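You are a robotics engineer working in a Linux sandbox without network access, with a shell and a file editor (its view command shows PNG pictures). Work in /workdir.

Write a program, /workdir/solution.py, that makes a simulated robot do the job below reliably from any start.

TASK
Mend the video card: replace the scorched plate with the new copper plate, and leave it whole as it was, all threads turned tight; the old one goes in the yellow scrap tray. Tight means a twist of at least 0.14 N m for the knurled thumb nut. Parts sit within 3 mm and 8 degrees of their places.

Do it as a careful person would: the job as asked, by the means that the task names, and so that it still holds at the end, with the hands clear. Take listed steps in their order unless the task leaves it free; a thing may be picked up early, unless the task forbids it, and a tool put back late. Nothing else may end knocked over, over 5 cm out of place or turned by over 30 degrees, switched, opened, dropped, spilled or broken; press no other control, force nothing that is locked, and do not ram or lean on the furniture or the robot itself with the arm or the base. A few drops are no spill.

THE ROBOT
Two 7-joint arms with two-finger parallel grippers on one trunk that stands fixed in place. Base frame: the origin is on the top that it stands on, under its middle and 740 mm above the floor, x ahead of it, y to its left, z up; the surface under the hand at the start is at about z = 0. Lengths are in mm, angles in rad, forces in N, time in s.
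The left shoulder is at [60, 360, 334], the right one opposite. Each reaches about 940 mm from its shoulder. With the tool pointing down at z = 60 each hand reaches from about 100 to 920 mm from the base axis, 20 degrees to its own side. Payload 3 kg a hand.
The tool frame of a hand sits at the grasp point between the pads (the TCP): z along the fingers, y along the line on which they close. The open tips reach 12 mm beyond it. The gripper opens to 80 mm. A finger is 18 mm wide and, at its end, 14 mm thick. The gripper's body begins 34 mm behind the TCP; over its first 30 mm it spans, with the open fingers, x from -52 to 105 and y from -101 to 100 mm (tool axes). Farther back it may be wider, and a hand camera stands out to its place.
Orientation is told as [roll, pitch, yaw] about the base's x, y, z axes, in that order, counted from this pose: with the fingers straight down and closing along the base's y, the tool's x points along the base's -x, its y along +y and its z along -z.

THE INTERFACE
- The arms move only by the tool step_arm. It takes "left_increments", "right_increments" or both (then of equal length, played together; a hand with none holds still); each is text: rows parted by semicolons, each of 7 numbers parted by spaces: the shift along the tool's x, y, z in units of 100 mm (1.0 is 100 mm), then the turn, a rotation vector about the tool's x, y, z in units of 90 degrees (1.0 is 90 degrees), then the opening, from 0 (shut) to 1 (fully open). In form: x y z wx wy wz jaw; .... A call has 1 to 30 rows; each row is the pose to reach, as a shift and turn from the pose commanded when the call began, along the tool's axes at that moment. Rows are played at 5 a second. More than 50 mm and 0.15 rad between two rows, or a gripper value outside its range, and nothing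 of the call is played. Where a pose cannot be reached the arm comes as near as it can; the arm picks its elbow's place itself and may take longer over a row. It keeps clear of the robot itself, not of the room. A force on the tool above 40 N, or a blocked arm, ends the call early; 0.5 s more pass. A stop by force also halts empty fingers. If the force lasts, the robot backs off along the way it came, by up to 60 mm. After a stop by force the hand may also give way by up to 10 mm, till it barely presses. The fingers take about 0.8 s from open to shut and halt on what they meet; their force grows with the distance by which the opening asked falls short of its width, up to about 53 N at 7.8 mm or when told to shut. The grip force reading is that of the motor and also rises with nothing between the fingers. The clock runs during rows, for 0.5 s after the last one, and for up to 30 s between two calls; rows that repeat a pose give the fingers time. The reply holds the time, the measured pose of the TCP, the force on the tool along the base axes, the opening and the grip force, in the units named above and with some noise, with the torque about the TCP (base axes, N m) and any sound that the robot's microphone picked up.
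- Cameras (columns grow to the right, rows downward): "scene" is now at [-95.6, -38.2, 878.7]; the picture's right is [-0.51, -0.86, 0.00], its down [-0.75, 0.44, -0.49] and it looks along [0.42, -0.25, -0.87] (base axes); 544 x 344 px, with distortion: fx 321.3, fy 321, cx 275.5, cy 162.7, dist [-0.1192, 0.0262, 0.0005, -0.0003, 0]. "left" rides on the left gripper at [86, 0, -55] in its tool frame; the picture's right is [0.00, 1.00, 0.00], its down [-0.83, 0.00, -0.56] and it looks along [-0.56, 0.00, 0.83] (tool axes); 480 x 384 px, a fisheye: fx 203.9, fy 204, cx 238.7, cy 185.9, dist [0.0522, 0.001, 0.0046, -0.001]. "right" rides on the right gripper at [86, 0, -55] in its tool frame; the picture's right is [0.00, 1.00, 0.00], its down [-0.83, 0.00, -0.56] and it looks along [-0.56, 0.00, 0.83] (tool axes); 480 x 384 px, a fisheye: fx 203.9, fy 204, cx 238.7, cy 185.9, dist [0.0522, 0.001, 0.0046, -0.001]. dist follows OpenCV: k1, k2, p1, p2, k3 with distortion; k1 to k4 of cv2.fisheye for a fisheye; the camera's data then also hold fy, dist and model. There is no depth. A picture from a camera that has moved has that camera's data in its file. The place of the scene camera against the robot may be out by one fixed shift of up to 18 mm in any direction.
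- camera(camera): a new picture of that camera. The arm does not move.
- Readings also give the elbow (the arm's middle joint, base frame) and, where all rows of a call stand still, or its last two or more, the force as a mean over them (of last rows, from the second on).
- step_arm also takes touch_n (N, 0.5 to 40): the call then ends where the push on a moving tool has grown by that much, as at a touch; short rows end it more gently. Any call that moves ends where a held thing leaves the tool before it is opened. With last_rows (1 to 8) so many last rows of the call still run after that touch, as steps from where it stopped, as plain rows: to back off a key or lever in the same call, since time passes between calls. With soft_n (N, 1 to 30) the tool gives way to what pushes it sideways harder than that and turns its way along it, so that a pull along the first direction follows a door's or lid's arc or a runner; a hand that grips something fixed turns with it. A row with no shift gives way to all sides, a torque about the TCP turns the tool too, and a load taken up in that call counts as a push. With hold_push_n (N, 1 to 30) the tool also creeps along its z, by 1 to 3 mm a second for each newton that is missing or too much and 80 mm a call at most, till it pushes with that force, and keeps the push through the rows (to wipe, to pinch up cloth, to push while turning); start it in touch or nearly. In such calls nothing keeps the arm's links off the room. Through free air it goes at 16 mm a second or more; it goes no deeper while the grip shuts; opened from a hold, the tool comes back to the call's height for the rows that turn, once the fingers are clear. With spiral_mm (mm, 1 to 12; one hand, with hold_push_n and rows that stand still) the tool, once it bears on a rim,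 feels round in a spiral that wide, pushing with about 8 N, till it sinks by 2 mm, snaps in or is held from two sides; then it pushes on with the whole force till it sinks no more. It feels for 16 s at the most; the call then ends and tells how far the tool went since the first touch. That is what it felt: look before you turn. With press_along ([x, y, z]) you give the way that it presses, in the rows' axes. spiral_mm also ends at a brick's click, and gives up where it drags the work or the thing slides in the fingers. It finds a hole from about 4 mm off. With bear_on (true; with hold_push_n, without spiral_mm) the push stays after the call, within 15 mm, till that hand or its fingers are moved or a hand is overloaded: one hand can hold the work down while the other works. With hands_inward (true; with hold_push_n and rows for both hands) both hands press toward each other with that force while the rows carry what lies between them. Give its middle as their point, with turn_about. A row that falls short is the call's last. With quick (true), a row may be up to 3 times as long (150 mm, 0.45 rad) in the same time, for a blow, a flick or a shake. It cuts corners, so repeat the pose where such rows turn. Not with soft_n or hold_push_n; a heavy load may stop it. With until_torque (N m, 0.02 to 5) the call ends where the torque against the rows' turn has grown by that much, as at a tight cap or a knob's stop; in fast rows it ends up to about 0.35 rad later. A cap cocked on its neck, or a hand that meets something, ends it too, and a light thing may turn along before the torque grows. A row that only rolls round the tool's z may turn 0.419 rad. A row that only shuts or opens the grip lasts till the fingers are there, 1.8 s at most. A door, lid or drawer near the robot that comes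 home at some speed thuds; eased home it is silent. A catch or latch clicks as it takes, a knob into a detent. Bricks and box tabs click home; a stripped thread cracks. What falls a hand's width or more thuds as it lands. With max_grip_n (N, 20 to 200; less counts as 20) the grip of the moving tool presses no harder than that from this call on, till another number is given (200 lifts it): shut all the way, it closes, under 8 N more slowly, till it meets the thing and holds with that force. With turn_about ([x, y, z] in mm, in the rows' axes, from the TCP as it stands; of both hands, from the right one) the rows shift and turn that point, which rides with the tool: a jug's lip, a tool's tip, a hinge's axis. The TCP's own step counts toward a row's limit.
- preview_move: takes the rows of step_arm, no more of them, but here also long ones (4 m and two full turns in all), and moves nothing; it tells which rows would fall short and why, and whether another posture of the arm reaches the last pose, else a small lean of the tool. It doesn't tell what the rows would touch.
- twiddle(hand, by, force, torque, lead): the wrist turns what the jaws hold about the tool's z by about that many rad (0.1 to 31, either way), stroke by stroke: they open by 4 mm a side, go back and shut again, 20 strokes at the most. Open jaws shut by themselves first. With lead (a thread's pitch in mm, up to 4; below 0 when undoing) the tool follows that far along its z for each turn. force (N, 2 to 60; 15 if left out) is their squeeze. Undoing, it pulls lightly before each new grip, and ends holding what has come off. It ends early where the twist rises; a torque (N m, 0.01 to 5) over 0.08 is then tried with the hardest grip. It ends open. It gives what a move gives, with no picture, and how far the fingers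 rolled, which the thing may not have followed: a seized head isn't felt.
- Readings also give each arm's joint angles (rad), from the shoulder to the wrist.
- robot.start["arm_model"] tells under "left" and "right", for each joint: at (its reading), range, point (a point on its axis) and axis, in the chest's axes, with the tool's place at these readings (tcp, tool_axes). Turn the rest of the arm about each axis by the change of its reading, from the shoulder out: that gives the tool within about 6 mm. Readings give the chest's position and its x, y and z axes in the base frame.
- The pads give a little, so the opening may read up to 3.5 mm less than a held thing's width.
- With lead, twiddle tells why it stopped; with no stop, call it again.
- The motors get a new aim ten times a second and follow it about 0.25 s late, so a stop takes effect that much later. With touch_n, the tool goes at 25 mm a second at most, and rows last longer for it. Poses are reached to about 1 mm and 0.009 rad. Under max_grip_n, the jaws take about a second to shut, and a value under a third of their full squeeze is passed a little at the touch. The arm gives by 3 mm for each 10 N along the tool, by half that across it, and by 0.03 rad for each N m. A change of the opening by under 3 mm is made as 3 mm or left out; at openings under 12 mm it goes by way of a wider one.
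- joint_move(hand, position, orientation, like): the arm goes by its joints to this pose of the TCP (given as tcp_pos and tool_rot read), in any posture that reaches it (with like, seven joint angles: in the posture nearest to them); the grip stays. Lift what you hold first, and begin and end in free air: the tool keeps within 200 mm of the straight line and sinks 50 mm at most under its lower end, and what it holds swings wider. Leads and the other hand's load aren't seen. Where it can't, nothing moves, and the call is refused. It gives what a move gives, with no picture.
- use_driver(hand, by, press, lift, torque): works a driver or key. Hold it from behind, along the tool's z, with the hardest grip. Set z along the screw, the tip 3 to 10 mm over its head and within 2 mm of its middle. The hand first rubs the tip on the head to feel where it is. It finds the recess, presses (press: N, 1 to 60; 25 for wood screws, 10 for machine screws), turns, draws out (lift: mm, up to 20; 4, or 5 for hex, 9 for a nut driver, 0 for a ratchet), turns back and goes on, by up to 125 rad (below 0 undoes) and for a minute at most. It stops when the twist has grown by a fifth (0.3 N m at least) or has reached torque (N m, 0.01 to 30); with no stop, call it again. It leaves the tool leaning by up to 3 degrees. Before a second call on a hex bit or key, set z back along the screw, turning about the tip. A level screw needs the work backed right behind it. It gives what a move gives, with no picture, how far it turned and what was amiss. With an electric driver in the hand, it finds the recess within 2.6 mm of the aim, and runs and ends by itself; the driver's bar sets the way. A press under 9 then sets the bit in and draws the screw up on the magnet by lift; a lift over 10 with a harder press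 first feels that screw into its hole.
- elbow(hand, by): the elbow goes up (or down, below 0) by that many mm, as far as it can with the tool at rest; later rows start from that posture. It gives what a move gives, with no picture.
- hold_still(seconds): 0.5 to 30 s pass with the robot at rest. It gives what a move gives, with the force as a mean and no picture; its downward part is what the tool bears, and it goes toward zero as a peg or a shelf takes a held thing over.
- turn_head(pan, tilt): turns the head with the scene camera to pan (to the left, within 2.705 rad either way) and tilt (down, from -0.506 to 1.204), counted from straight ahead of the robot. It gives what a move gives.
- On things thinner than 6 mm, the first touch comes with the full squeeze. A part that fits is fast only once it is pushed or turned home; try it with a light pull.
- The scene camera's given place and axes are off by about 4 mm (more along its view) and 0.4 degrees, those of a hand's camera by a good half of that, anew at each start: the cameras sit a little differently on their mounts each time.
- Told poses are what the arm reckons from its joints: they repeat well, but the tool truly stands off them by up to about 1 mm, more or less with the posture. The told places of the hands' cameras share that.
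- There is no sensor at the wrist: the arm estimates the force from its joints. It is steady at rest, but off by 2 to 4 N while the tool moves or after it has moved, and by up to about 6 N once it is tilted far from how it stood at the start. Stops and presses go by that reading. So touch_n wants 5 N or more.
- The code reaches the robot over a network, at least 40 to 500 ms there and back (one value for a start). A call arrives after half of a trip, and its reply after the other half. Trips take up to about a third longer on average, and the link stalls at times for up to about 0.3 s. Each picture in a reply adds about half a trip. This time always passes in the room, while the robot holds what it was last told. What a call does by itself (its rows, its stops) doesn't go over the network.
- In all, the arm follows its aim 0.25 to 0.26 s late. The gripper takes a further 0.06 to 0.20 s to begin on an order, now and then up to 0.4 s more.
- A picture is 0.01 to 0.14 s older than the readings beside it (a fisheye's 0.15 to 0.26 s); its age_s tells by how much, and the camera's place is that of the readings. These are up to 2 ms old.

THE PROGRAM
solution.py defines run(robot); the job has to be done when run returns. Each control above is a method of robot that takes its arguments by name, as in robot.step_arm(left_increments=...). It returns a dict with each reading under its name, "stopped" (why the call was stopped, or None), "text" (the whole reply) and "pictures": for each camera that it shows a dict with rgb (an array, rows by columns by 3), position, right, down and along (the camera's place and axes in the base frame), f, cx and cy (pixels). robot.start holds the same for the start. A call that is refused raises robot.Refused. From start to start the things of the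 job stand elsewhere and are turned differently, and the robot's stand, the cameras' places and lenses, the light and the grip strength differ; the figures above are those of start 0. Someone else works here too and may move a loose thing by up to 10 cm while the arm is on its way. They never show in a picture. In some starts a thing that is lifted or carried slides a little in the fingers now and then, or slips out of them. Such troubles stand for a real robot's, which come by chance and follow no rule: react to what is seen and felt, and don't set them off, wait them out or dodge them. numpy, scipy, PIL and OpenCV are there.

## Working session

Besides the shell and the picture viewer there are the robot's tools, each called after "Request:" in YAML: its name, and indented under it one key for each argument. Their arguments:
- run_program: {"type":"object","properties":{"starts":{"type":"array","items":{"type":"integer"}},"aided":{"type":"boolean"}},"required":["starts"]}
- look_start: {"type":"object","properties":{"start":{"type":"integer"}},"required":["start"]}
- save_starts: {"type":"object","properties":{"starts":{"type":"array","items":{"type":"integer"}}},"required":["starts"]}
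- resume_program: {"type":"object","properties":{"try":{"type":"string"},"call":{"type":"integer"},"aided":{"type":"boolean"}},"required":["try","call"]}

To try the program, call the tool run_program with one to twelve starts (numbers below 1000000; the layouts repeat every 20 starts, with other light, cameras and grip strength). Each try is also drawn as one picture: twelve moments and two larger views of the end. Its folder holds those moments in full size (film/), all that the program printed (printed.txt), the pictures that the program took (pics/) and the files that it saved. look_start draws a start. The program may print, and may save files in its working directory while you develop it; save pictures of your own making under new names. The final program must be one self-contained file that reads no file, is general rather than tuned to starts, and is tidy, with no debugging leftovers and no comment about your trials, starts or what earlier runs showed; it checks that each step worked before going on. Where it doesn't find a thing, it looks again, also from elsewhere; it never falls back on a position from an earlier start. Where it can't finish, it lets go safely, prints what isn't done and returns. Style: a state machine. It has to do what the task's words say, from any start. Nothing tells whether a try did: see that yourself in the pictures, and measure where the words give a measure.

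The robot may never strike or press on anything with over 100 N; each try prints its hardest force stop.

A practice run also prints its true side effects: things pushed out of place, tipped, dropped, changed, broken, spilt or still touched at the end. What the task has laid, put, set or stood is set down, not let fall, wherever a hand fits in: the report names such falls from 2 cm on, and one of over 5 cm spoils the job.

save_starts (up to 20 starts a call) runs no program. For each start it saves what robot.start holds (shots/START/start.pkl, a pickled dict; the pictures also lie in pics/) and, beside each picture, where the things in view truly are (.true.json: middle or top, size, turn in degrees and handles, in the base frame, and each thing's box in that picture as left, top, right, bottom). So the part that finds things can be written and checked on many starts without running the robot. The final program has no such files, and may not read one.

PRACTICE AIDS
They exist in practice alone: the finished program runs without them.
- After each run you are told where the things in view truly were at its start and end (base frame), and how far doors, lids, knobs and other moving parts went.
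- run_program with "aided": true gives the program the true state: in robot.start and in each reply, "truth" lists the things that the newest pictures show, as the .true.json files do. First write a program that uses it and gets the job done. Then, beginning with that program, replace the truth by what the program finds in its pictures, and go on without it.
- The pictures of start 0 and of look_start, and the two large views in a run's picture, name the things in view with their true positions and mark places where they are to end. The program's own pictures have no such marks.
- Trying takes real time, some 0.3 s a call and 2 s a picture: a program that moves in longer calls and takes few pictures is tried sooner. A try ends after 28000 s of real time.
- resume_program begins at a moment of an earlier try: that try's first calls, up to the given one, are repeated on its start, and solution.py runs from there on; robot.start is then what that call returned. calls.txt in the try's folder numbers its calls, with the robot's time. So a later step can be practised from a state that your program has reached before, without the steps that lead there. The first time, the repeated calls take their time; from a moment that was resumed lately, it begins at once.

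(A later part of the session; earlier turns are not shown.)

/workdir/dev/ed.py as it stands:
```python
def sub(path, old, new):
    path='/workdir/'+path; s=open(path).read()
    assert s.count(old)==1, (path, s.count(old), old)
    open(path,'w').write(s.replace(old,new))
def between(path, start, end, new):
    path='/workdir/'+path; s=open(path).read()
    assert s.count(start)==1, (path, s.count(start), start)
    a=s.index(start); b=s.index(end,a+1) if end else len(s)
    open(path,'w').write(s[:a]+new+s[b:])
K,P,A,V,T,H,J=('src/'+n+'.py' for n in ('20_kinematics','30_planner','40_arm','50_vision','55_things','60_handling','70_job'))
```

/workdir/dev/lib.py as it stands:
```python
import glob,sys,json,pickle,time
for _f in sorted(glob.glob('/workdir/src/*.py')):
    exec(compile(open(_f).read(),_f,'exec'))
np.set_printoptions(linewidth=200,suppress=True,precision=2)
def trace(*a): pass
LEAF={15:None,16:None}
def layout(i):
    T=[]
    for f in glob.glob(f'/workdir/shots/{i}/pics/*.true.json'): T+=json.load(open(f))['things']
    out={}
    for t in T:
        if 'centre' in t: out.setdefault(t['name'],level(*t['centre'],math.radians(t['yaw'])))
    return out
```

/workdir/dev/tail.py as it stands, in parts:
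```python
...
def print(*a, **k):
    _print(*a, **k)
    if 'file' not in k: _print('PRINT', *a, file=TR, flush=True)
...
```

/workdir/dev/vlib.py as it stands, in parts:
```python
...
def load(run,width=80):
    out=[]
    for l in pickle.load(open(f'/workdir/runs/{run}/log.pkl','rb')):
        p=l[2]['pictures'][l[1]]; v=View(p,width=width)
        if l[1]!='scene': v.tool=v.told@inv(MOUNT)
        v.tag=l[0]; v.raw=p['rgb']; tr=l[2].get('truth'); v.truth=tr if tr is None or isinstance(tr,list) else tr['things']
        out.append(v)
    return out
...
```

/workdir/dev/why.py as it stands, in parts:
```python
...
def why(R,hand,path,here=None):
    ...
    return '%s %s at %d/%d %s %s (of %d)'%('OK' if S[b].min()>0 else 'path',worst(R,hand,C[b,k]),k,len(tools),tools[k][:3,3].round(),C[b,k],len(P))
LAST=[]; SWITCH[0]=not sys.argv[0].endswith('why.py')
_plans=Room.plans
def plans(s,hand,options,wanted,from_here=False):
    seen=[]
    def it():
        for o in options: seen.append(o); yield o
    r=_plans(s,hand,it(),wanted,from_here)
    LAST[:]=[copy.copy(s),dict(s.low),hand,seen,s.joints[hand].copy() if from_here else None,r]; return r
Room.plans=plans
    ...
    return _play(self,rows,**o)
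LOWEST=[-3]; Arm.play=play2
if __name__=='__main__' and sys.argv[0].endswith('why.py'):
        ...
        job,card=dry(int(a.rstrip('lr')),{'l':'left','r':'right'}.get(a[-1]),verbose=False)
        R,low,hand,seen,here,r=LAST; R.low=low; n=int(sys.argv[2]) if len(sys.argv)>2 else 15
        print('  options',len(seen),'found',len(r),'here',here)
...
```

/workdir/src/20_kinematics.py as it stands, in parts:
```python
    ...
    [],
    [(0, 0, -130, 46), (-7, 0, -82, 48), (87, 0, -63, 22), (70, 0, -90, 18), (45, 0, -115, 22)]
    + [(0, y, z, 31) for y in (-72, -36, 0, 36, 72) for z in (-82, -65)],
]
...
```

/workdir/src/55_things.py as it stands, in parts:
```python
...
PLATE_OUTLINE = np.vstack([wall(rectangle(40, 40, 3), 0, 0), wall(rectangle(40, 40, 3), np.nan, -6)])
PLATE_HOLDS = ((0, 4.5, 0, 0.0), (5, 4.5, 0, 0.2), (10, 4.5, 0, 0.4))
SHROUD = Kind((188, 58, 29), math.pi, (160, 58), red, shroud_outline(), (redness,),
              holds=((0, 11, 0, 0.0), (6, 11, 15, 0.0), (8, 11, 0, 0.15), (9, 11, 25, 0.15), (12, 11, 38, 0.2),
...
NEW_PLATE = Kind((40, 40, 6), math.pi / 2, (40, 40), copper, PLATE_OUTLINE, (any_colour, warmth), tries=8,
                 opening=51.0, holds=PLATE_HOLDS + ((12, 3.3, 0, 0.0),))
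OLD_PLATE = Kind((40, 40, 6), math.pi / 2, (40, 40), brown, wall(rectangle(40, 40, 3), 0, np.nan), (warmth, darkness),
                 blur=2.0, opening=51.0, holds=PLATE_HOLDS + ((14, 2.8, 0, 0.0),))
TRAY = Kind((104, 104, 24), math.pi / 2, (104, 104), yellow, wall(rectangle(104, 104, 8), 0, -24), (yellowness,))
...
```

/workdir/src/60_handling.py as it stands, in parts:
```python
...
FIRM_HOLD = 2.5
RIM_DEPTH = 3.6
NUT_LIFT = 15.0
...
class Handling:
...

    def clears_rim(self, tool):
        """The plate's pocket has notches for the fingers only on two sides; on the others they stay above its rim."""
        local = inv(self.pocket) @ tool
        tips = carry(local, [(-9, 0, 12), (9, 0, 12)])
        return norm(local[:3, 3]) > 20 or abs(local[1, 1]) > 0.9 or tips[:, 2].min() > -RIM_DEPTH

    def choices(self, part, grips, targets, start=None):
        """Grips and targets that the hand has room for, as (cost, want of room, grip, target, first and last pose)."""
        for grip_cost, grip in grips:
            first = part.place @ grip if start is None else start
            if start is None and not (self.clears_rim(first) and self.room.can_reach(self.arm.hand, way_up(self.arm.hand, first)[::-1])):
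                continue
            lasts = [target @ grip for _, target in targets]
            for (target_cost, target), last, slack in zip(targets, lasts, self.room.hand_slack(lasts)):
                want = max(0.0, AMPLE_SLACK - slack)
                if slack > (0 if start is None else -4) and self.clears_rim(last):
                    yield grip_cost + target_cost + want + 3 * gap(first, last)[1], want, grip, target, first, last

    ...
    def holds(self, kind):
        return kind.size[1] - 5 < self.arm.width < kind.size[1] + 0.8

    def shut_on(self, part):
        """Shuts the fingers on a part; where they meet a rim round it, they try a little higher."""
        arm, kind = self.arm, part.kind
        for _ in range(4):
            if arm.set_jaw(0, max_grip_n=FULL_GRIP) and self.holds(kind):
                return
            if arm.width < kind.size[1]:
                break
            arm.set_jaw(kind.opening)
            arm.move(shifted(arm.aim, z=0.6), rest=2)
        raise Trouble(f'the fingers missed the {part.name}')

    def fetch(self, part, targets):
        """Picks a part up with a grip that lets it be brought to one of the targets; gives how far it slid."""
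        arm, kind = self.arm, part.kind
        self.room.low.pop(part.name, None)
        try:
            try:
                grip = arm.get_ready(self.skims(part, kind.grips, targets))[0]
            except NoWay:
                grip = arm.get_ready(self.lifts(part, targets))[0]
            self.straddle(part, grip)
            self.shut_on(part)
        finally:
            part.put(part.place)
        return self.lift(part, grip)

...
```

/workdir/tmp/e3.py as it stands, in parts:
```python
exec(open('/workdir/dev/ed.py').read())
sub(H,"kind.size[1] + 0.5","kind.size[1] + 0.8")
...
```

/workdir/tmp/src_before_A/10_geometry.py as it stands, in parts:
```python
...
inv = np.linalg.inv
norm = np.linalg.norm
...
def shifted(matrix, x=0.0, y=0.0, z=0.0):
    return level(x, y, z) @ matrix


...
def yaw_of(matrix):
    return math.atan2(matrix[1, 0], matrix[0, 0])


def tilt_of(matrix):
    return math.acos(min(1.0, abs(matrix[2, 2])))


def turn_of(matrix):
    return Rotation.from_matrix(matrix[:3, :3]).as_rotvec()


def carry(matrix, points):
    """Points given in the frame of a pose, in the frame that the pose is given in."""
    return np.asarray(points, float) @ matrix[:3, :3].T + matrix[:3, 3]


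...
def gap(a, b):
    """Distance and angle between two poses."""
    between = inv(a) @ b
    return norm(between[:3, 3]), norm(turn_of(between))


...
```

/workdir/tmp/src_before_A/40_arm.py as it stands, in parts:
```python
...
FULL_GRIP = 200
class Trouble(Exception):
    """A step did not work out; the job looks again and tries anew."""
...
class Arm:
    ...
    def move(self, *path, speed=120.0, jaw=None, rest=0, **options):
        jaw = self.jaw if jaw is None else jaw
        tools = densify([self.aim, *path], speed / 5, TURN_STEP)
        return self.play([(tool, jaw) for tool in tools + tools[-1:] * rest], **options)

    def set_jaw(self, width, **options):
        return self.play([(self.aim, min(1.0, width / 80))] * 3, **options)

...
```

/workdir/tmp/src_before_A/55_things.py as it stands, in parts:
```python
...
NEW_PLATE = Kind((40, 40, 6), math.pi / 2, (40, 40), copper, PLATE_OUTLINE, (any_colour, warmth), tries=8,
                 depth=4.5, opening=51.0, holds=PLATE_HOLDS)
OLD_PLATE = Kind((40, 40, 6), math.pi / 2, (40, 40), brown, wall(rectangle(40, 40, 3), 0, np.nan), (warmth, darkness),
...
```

```bash
cd /workdir && cat > tmp/e4.py <<'EOF'
exec(open('/workdir/dev/ed.py').read())
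sub(T,"PLATE_HOLDS = ((0, 4.5, 0, 0.0), (5, 4.5, 0, 0.2), (10, 4.5, 0, 0.4))\n",
'''PLATE_HOLDS = ((0, 4.5, 0, 0.0), (5, 4.5, 0, 0.2), (10, 4.5, 0, 0.4), (14, 4.5, 0, 0.5), (17, 4.5, 0, 0.58),
               (19, 4.5, 0, 0.65), (21, 4.5, 0, 0.72), (18, 3, 8, 0.3), (18, 3, -8, -0.3), (20, 3, 8, 0.45))
''')
sub(T,"holds=PLATE_HOLDS + ((12, 3.3, 0, 0.0),))","holds=PLATE_HOLDS)")
sub(T,"holds=PLATE_HOLDS + ((14, 2.8, 0, 0.0),))","holds=PLATE_HOLDS)")
sub(K,"(45, 0, -115, 22)]\n","(45, 0, -115, 22)]\n    + [(0, y, -48, 14) for y in (-88, 88)]")
sub(K,"for y in (-88, 88)]    + [","for y in (-88, 88)] + [")
between(H,"    def clears_rim(self, tool):","    def choices",'''    def is_at_pocket(self, tool):
        return gap(self.pocket, tool)[0] < 22

    def clears_rim(self, tool):
        """The plate's pocket has notches for the fingers only in the middle of two sides; elsewhere they stay above its rim."""
        local = inv(self.pocket) @ tool
        tips = carry(local, [(-9, 0, 12), (9, 0, 12)])
        return not self.is_at_pocket(tool) or abs(local[1, 1]) > 0.9 or tips[:, 2].min() > -RIM_DEPTH

''')
between(H,"    def shut_on(self, part):","    def fetch",'''    def shut_on(self, part):
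        """Shuts the fingers on a part; where they meet the pocket's rim, they try a little higher."""
        arm, kind = self.arm, part.kind
        for _ in range(4):
            if arm.set_jaw(0, max_grip_n=FULL_GRIP):
                if not self.is_at_pocket(arm.tool) or arm.width < kind.size[1] - 0.1:
                    break
            arm.set_jaw(kind.opening)
            arm.move(shifted(arm.aim, z=0.6), rest=2)
        if not self.holds(kind):
            raise Trouble(f'the fingers missed the {part.name}')

''')
sub(H,"RIM_DEPTH = 3.6","RIM_DEPTH = 3.5")
EOF
python3 tmp/e4.py; grep -n "(-88, 88)" src/20*; export OMP_NUM_THREADS=1; (python3 dev/why.py 17 12 > tmp/d1.txt 2>&1 & python3 dev/why.py 18 12 > tmp/d2.txt 2>&1; wait); cut -c1-250 tmp/d1.txt tmp/d2.txt
```

```text
21:    + [(0, y, -48, 14) for y in (-88, 88)] + [(0, y, z, 31) for y in (-72, -36, 0, 36, 72) for z in (-82, -65)],
17 right PARK_COOLER TROUBLE the arm found no way HIGH 1s
17 right PARK_COOLER F-/17/16/3s F-/3/9/9s F-/0/9/6s F+/12/9/2s F+/0/9/2s
  options 2 found 0 here None
   [('start q6', 2)]
   12.0 start q6 -1 (-1)
   20.4 start q6 -7 (-7)
18 right PARK_COOLER TROUBLE the arm found no way HIGH 1s
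18 right PARK_COOLER F+/20/17/2s F+/4/9/2s F+/0/9/2s F+/3/3/10s F+/0/5/2s
  options 2 found 0 here None
   [('start q6', 1), ('no posture', 1)]
   21.4 start q6 -2 (-2)
   26.5 no posture
```

```bash
cd /workdir && python3 - <<'EOF'
s=open('dev/why.py').read()
s=s.replace("LAST[:]=[copy.copy(s),dict(s.low),hand,seen,s.joints[hand].copy() if from_here else None,r]; return r","LAST[:]=[copy.copy(s),dict(s.low),hand,seen,s.joints[hand].copy() if from_here else None,r]; ALL.append(list(LAST)); return r")
s=s.replace("LAST=[];","LAST=[]; ALL=[];")
a=s.index("        R,low,hand,seen,here,r=LAST;")
s=s[:a]+'''        print(job.part and job.part.name)
        for R,low,hand,seen,here,r in ALL[-int(sys.argv[3]) if len(sys.argv)>3 else -2:]: explain(R,low,hand,seen,here,r,int(sys.argv[2]) if len(sys.argv)>2 else 15,card)
'''
s=s.replace("LOWEST=[-3]","""def explain(R,low,hand,seen,here,r,n,card):
    import collections
    R.low=low; print('  options',len(seen),'found',len(r),'here',here)
    out=[(c,why(R,hand,p,here),d) for c,p,d in seen[:400]]
    print('  ',collections.Counter(' '.join(w.split()[:2]) for c,w,d in out).most_common(8))
    out=[o for o in out if not o[1].startswith('hand')] or out
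    for c,w,d in out[::max(1,len(out)//n)]:
        x=''
        if isinstance(d,tuple) and len(d)==3: x='grip %s p%.2f -> %s y%.0f'%(d[0][:2,3].round(),tilt_of(d[0]),d[1][:2,3].round(),np.degrees(yaw_of(d[1])))
        print('   %.1f'%c,w,x)
def rep(m): return np.r_[m[:3, 3], np.degrees(turn_of(m))].round(2)
LOWEST=[-3]""")
open('dev/why.py','w').write(s)
EOF
export OMP_NUM_THREADS=1; (python3 dev/why.py 17 14 > tmp/d1.txt 2>&1 & python3 dev/why.py 18 14 > tmp/d2.txt 2>&1; wait); cut -c1-250 tmp/d1.txt tmp/d2.txt; python3 dev/top.py "[11,13,14,17,18,6,4,15,16]"
```

```text
17 right PARK_COOLER TROUBLE the arm found no way HIGH 1s
17 right PARK_COOLER F-/17/16/3s F-/3/9/9s F-/0/9/5s F+/12/9/2s F+/0/9/2s
shroud
  options 15 found 0 here None
   [('path q5', 6), ('path unseen/L4', 4), ('hand col0', 4), ('path own', 1)]
   16.0 path unseen/L4 -19 at 21/31 [  54. -616.   70.] [-2.27  0.49  0.83  2.53  2.49 -0.58 -2.44] (of 35) grip [38.  0.] p0.20 -> [   0. -600.] y-90
   20.0 path q5 -8 at 15/35 [ 216. -587.  108.] [-0.9   0.3  -0.21  2.47 -2.86 -0.58 -2.93] (of 35) grip [38.  0.] p0.20 -> [   0. -600.] y-90
   20.4 path unseen/L4 -14 at 22/31 [  67. -631.   70.] [-1.99  0.46  0.65  2.48  2.52 -0.58 -2.84] (of 35) grip [38.  0.] p0.20 -> [  15. -615.] y-60
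   24.4 path q5 -8 at 13/35 [ 239. -547.  108.] [-0.7   0.26 -0.26  2.51 -2.86 -0.58 -2.94] (of 35) grip [38.  0.] p0.20 -> [  15. -615.] y-60
   20.0 path q5 -8 at 15/31 [ 163. -587.   91.] [-1.04  0.33 -0.25  2.5  -2.86 -0.58 -3.11] (of 17) grip [52.  0.] p0.25 -> [   0. -600.] y-90
   28.4 path q5 -8 at 11/35 [ 243. -523.  108.] [-0.82  0.25 -0.1   2.55 -2.86 -0.58 -2.86] (of 17) grip [52.  0.] p0.25 -> [  15. -615.] y-60
   30.7 path own -8 at 22/33 [  74. -593.   70.] [-2.76  0.16  0.65  3.   -1.78 -0.11 -2.96] (of 35) grip [38.  0.] p0.20 -> [  15. -615.] y120
   30.8 path unseen/L4 -68 at 28/35 [ -19. -603.   70.] [-1.68  0.38 -0.3   2.49 -2.86 -0.5  -3.28] (of 35) grip [38.  0.] p0.20 -> [   0. -570.] y-120
   24.0 path q5 -8 at 12/35 [ 226. -545.  108.] [-0.94  0.26 -0.09  2.54 -2.86 -0.58 -2.85] (of 17) grip [52.  0.] p0.25 -> [   0. -600.] y-90
   34.7 path unseen/L4 -26 at 31/33 [ -15. -583.   99.] [-0.43 -0.27 -1.58  2.8   2.86 -0.21 -0.71] (of 17) grip [52.  0.] p0.25 -> [  15. -615.] y120
   34.8 path q5 -8 at 13/35 [ 205. -559.  108.] [-1.09  0.25 -0.05  2.55 -2.86 -0.58 -2.8 ] (of 17) grip [52.  0.] p0.25 -> [   0. -570.] y-120
  options 2 found 0 here None
   [('start q6', 2)]
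   12.0 start q6 -1 (-1) grip [38.  0.] p0.20 -> [   0. -600.] y-90
   20.4 start q6 -7 (-7) grip [52.  0.] p0.25 -> [  15. -615.] y-60
18 right PARK_COOLER TROUBLE the arm found no way HIGH 1s
18 right PARK_COOLER F+/20/17/2s F+/4/9/2s F+/0/9/2s F+/3/3/10s F+/0/5/2s
shroud
  options 19 found 0 here None
   [('hand col0', 18), ('path unseen/L4', 1)]
   36.2 path unseen/L4 -4 at 28/37 [  91. -606.   70.] [-0.49  0.58 -1.    2.55 -2.5  -0.58  1.92] (of 7) grip [-52.   0.] p0.25 -> [  30. -580.] y120
  options 2 found 0 here None
   [('start q6', 1), ('no posture', 1)]
   21.4 start q6 -2 (-2) grip [-38.   0.] p0.20 -> [  60. -595.] y90
   26.5 no posture grip [-52.   0.] p0.25 -> [  60. -595.] y90
```

View /workdir/tmp/m.png

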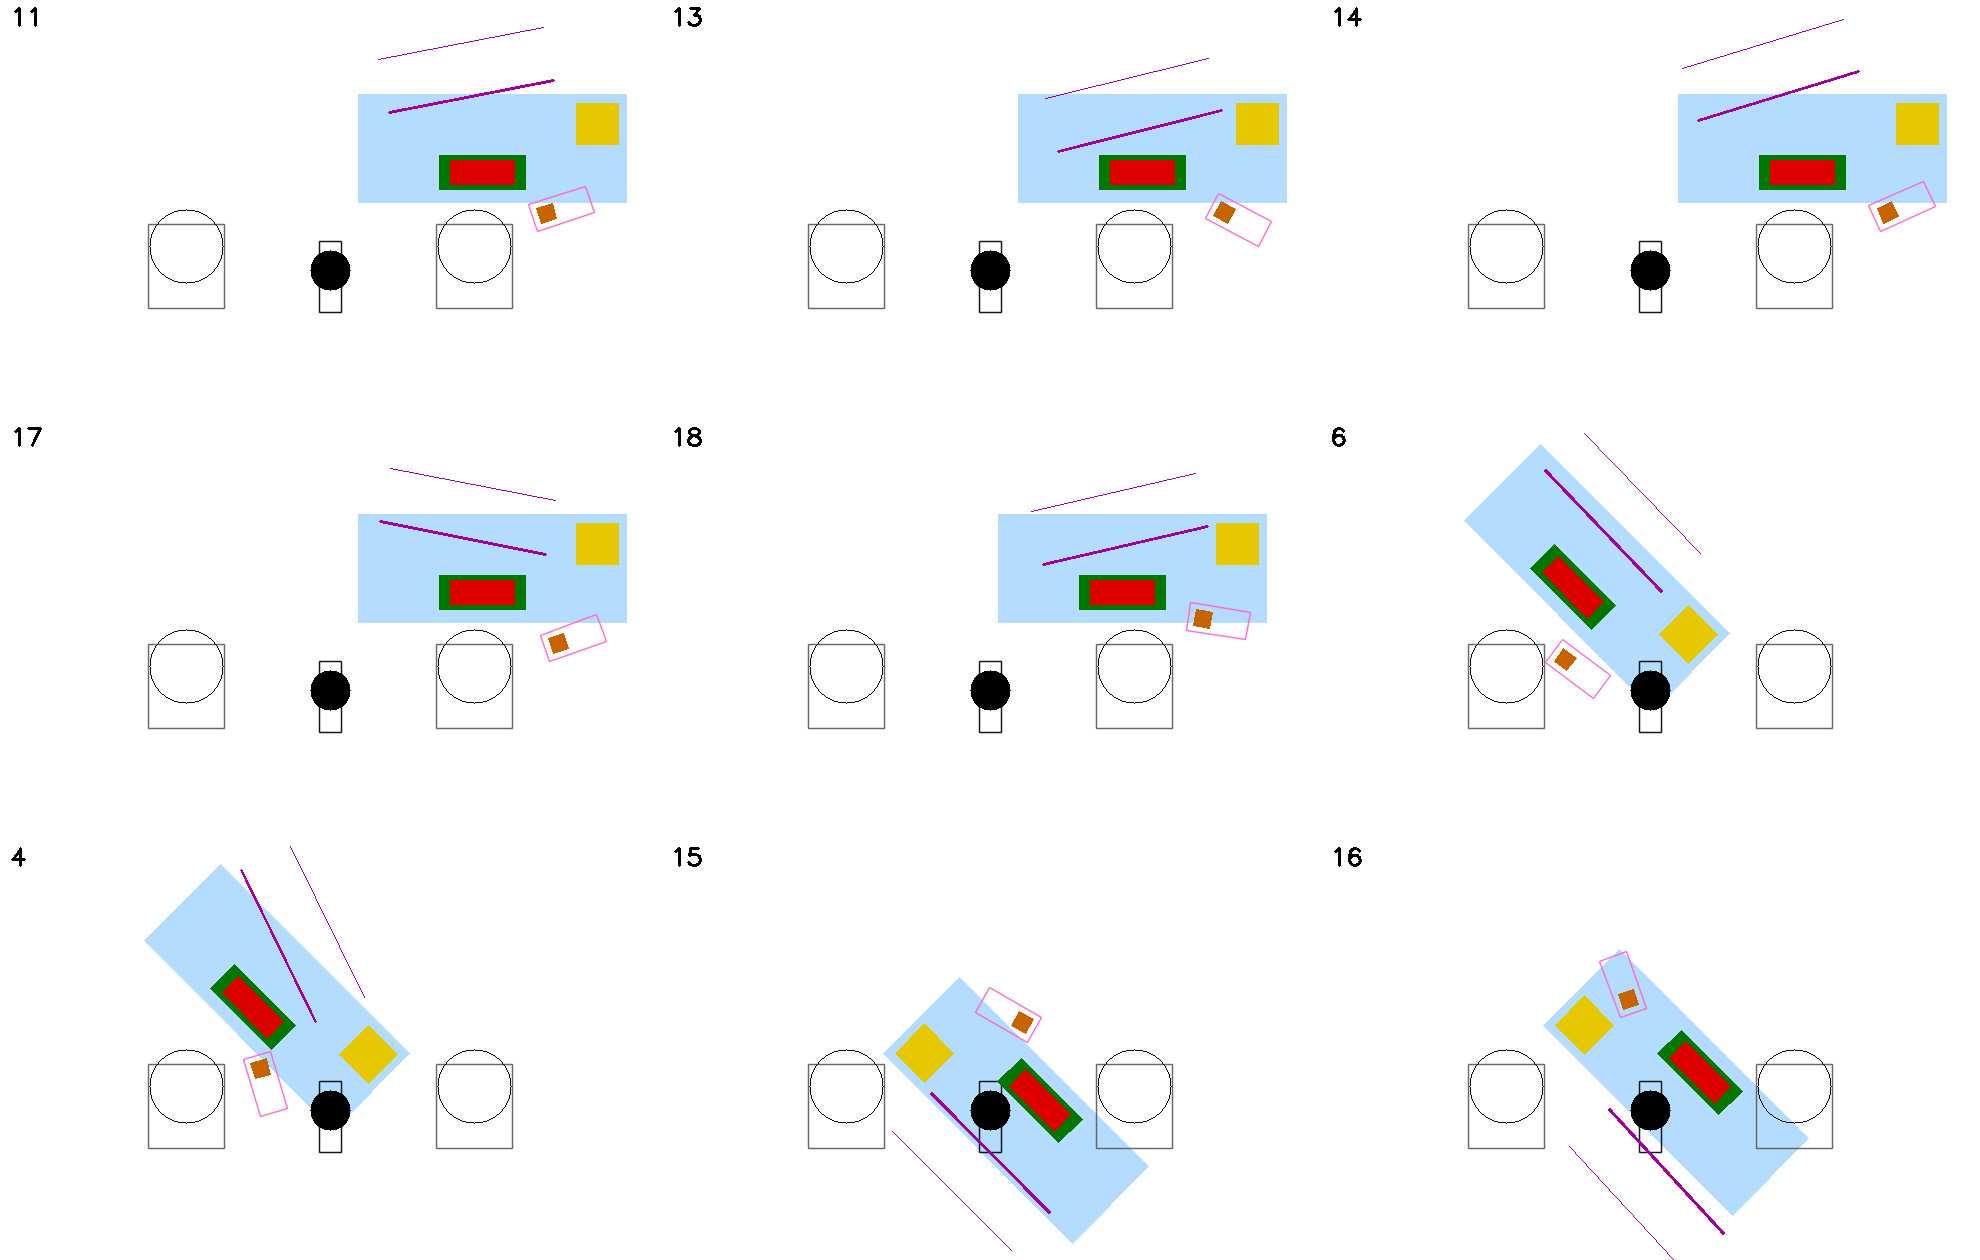

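```bash
cd /workdir && cat > tmp/s1.py <<'EOF'
exec(open('/workdir/dev/lib.py').read())
for i in range(20):
    T={}
    for f in glob.glob(f'/workdir/shots/{i}/pics/*.true.json'):
        for t in json.load(open(f))['things']: T.setdefault(t['name'],t)
    c=np.array(T['fan shroud']['centre'])
    print(i,c[:2],[(n,t.get('centre',t.get('top')),t.get('size'),round(norm(np.array(t.get('centre',t.get('top')))[:2]-c[:2]))) for n,t in T.items() if not any(w in n for w in ('plate','nut','fan','sink','tray','leaflet'))])
EOF
python3 tmp/s1.py; python3 - <<'EOF'
import cv2,numpy as np,glob
ims=[cv2.imread(glob.glob(f'/workdir/shots/{i}/pics/*scene.png')[0]) for i in (11,17,18,6,15,16)]
cv2.imwrite('/workdir/tmp/m.png',np.vstack([np.hstack(ims[:3]),np.hstack(ims[3:])]))
EOF
```

```text
0 [ 245. -280.] [('white keycap', [339.0, 192.0, 6.0], [18.0, 18.0, 12.0], 481), ('red keycap', [285.0, 189.0, 6.0], [18.0, 18.0, 12.0], 471), ('yellow keycap', [341.0, 241.0, 6.0], [18.0, 18.0, 12.0], 530)]
1 [ 245. -280.] [('white keycap', [339.0, 192.0, 6.0], [18.0, 18.0, 12.0], 481), ('red keycap', [285.0, 189.0, 6.0], [18.0, 18.0, 12.0], 471), ('yellow keycap', [341.0, 241.0, 6.0], [18.0, 18.0, 12.0], 530)]
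2 [ 245. -280.] []
3 [ 245. -280.] []
4 [258. 194.] [('green keycap', [584.0, 533.0, 6.0], [18.0, 18.0, 12.0], 470), ('red keycap', [618.0, 498.0, 6.0], [18.0, 18.0, 12.0], 471), ('purple keycap', [621.0, 574.0, 6.0], [18.0, 18.0, 12.0], 526), ('white keycap', [659.0, 462.0, 6.0], [18.0, 18.0, 12.0], 482), ('orange keycap', [657.0, 534.0, 6.0], [18.0, 18.0, 12.0], 524), ('black keycap', [659.0, 606.0, 6.0], [18.0, 18.0, 12.0], 575), ('yellow keycap', [694.0, 494.0, 6.0], [18.0, 18.0, 12.0], 529)]
5 [195.  70.] []
6 [258. 194.] [('green keycap', [583.0, 533.0, 6.0], [18.0, 18.0, 12.0], 470), ('red keycap', [618.0, 498.0, 6.0], [18.0, 18.0, 12.0], 471), ('purple keycap', [620.0, 574.0, 6.0], [18.0, 18.0, 12.0], 525), ('orange keycap', [657.0, 534.0, 6.0], [18.0, 18.0, 12.0], 524), ('white keycap', [659.0, 462.0, 6.0], [18.0, 18.0, 12.0], 482), ('black keycap', [659.0, 606.0, 6.0], [18.0, 18.0, 12.0], 575), ('yellow keycap', [694.0, 495.0, 6.0], [18.0, 18.0, 12.0], 530)]
7 [195.  70.] []
8 [195.  70.] []
9 [258. 194.] [('green keycap', [584.0, 533.0, 6.0], [18.0, 18.0, 12.0], 470), ('red keycap', [618.0, 498.0, 6.0], [18.0, 18.0, 12.0], 471), ('purple keycap', [621.0, 574.0, 6.0], [18.0, 18.0, 12.0], 526), ('orange keycap', [657.0, 534.0, 6.0], [18.0, 18.0, 12.0], 524)]
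10 [ 245. -280.] [('white keycap', [339.0, 192.0, 6.0], [18.0, 18.0, 12.0], 481)]
11 [ 245. -380.] [('white keycap', [339.0, 92.0, 6.0], [18.0, 18.0, 12.0], 481), ('yellow keycap', [341.0, 141.0, 6.0], [18.0, 18.0, 12.0], 530), ('red keycap', [285.0, 89.0, 6.0], [18.0, 18.0, 12.0], 471)]
12 [195.  70.] []
13 [ 245. -380.] [('white keycap', [339.0, 92.0, 6.0], [18.0, 18.0, 12.0], 481), ('yellow keycap', [341.0, 141.0, 6.0], [18.0, 18.0, 12.0], 530), ('red keycap', [285.0, 89.0, 6.0], [18.0, 18.0, 12.0], 471), ('teal keycap', [339.0, 194.0, 6.0], [18.0, 18.0, 12.0], 582)]
14 [ 245. -380.] [('white keycap', [339.0, 92.0, 6.0], [18.0, 18.0, 12.0], 481)]
15 [  25. -124.] []
16 [  95. -124.] []
17 [ 245. -380.] [('white keycap', [339.0, 92.0, 6.0], [18.0, 18.0, 12.0], 481), ('yellow keycap', [341.0, 140.0, 6.0], [18.0, 18.0, 12.0], 529), ('teal keycap', [339.0, 194.0, 6.0], [18.0, 18.0, 12.0], 582), ('red keycap', [285.0, 89.0, 6.0], [18.0, 18.0, 12.0], 471)]
18 [ 245. -330.] []
19 [195. -30.] []
```

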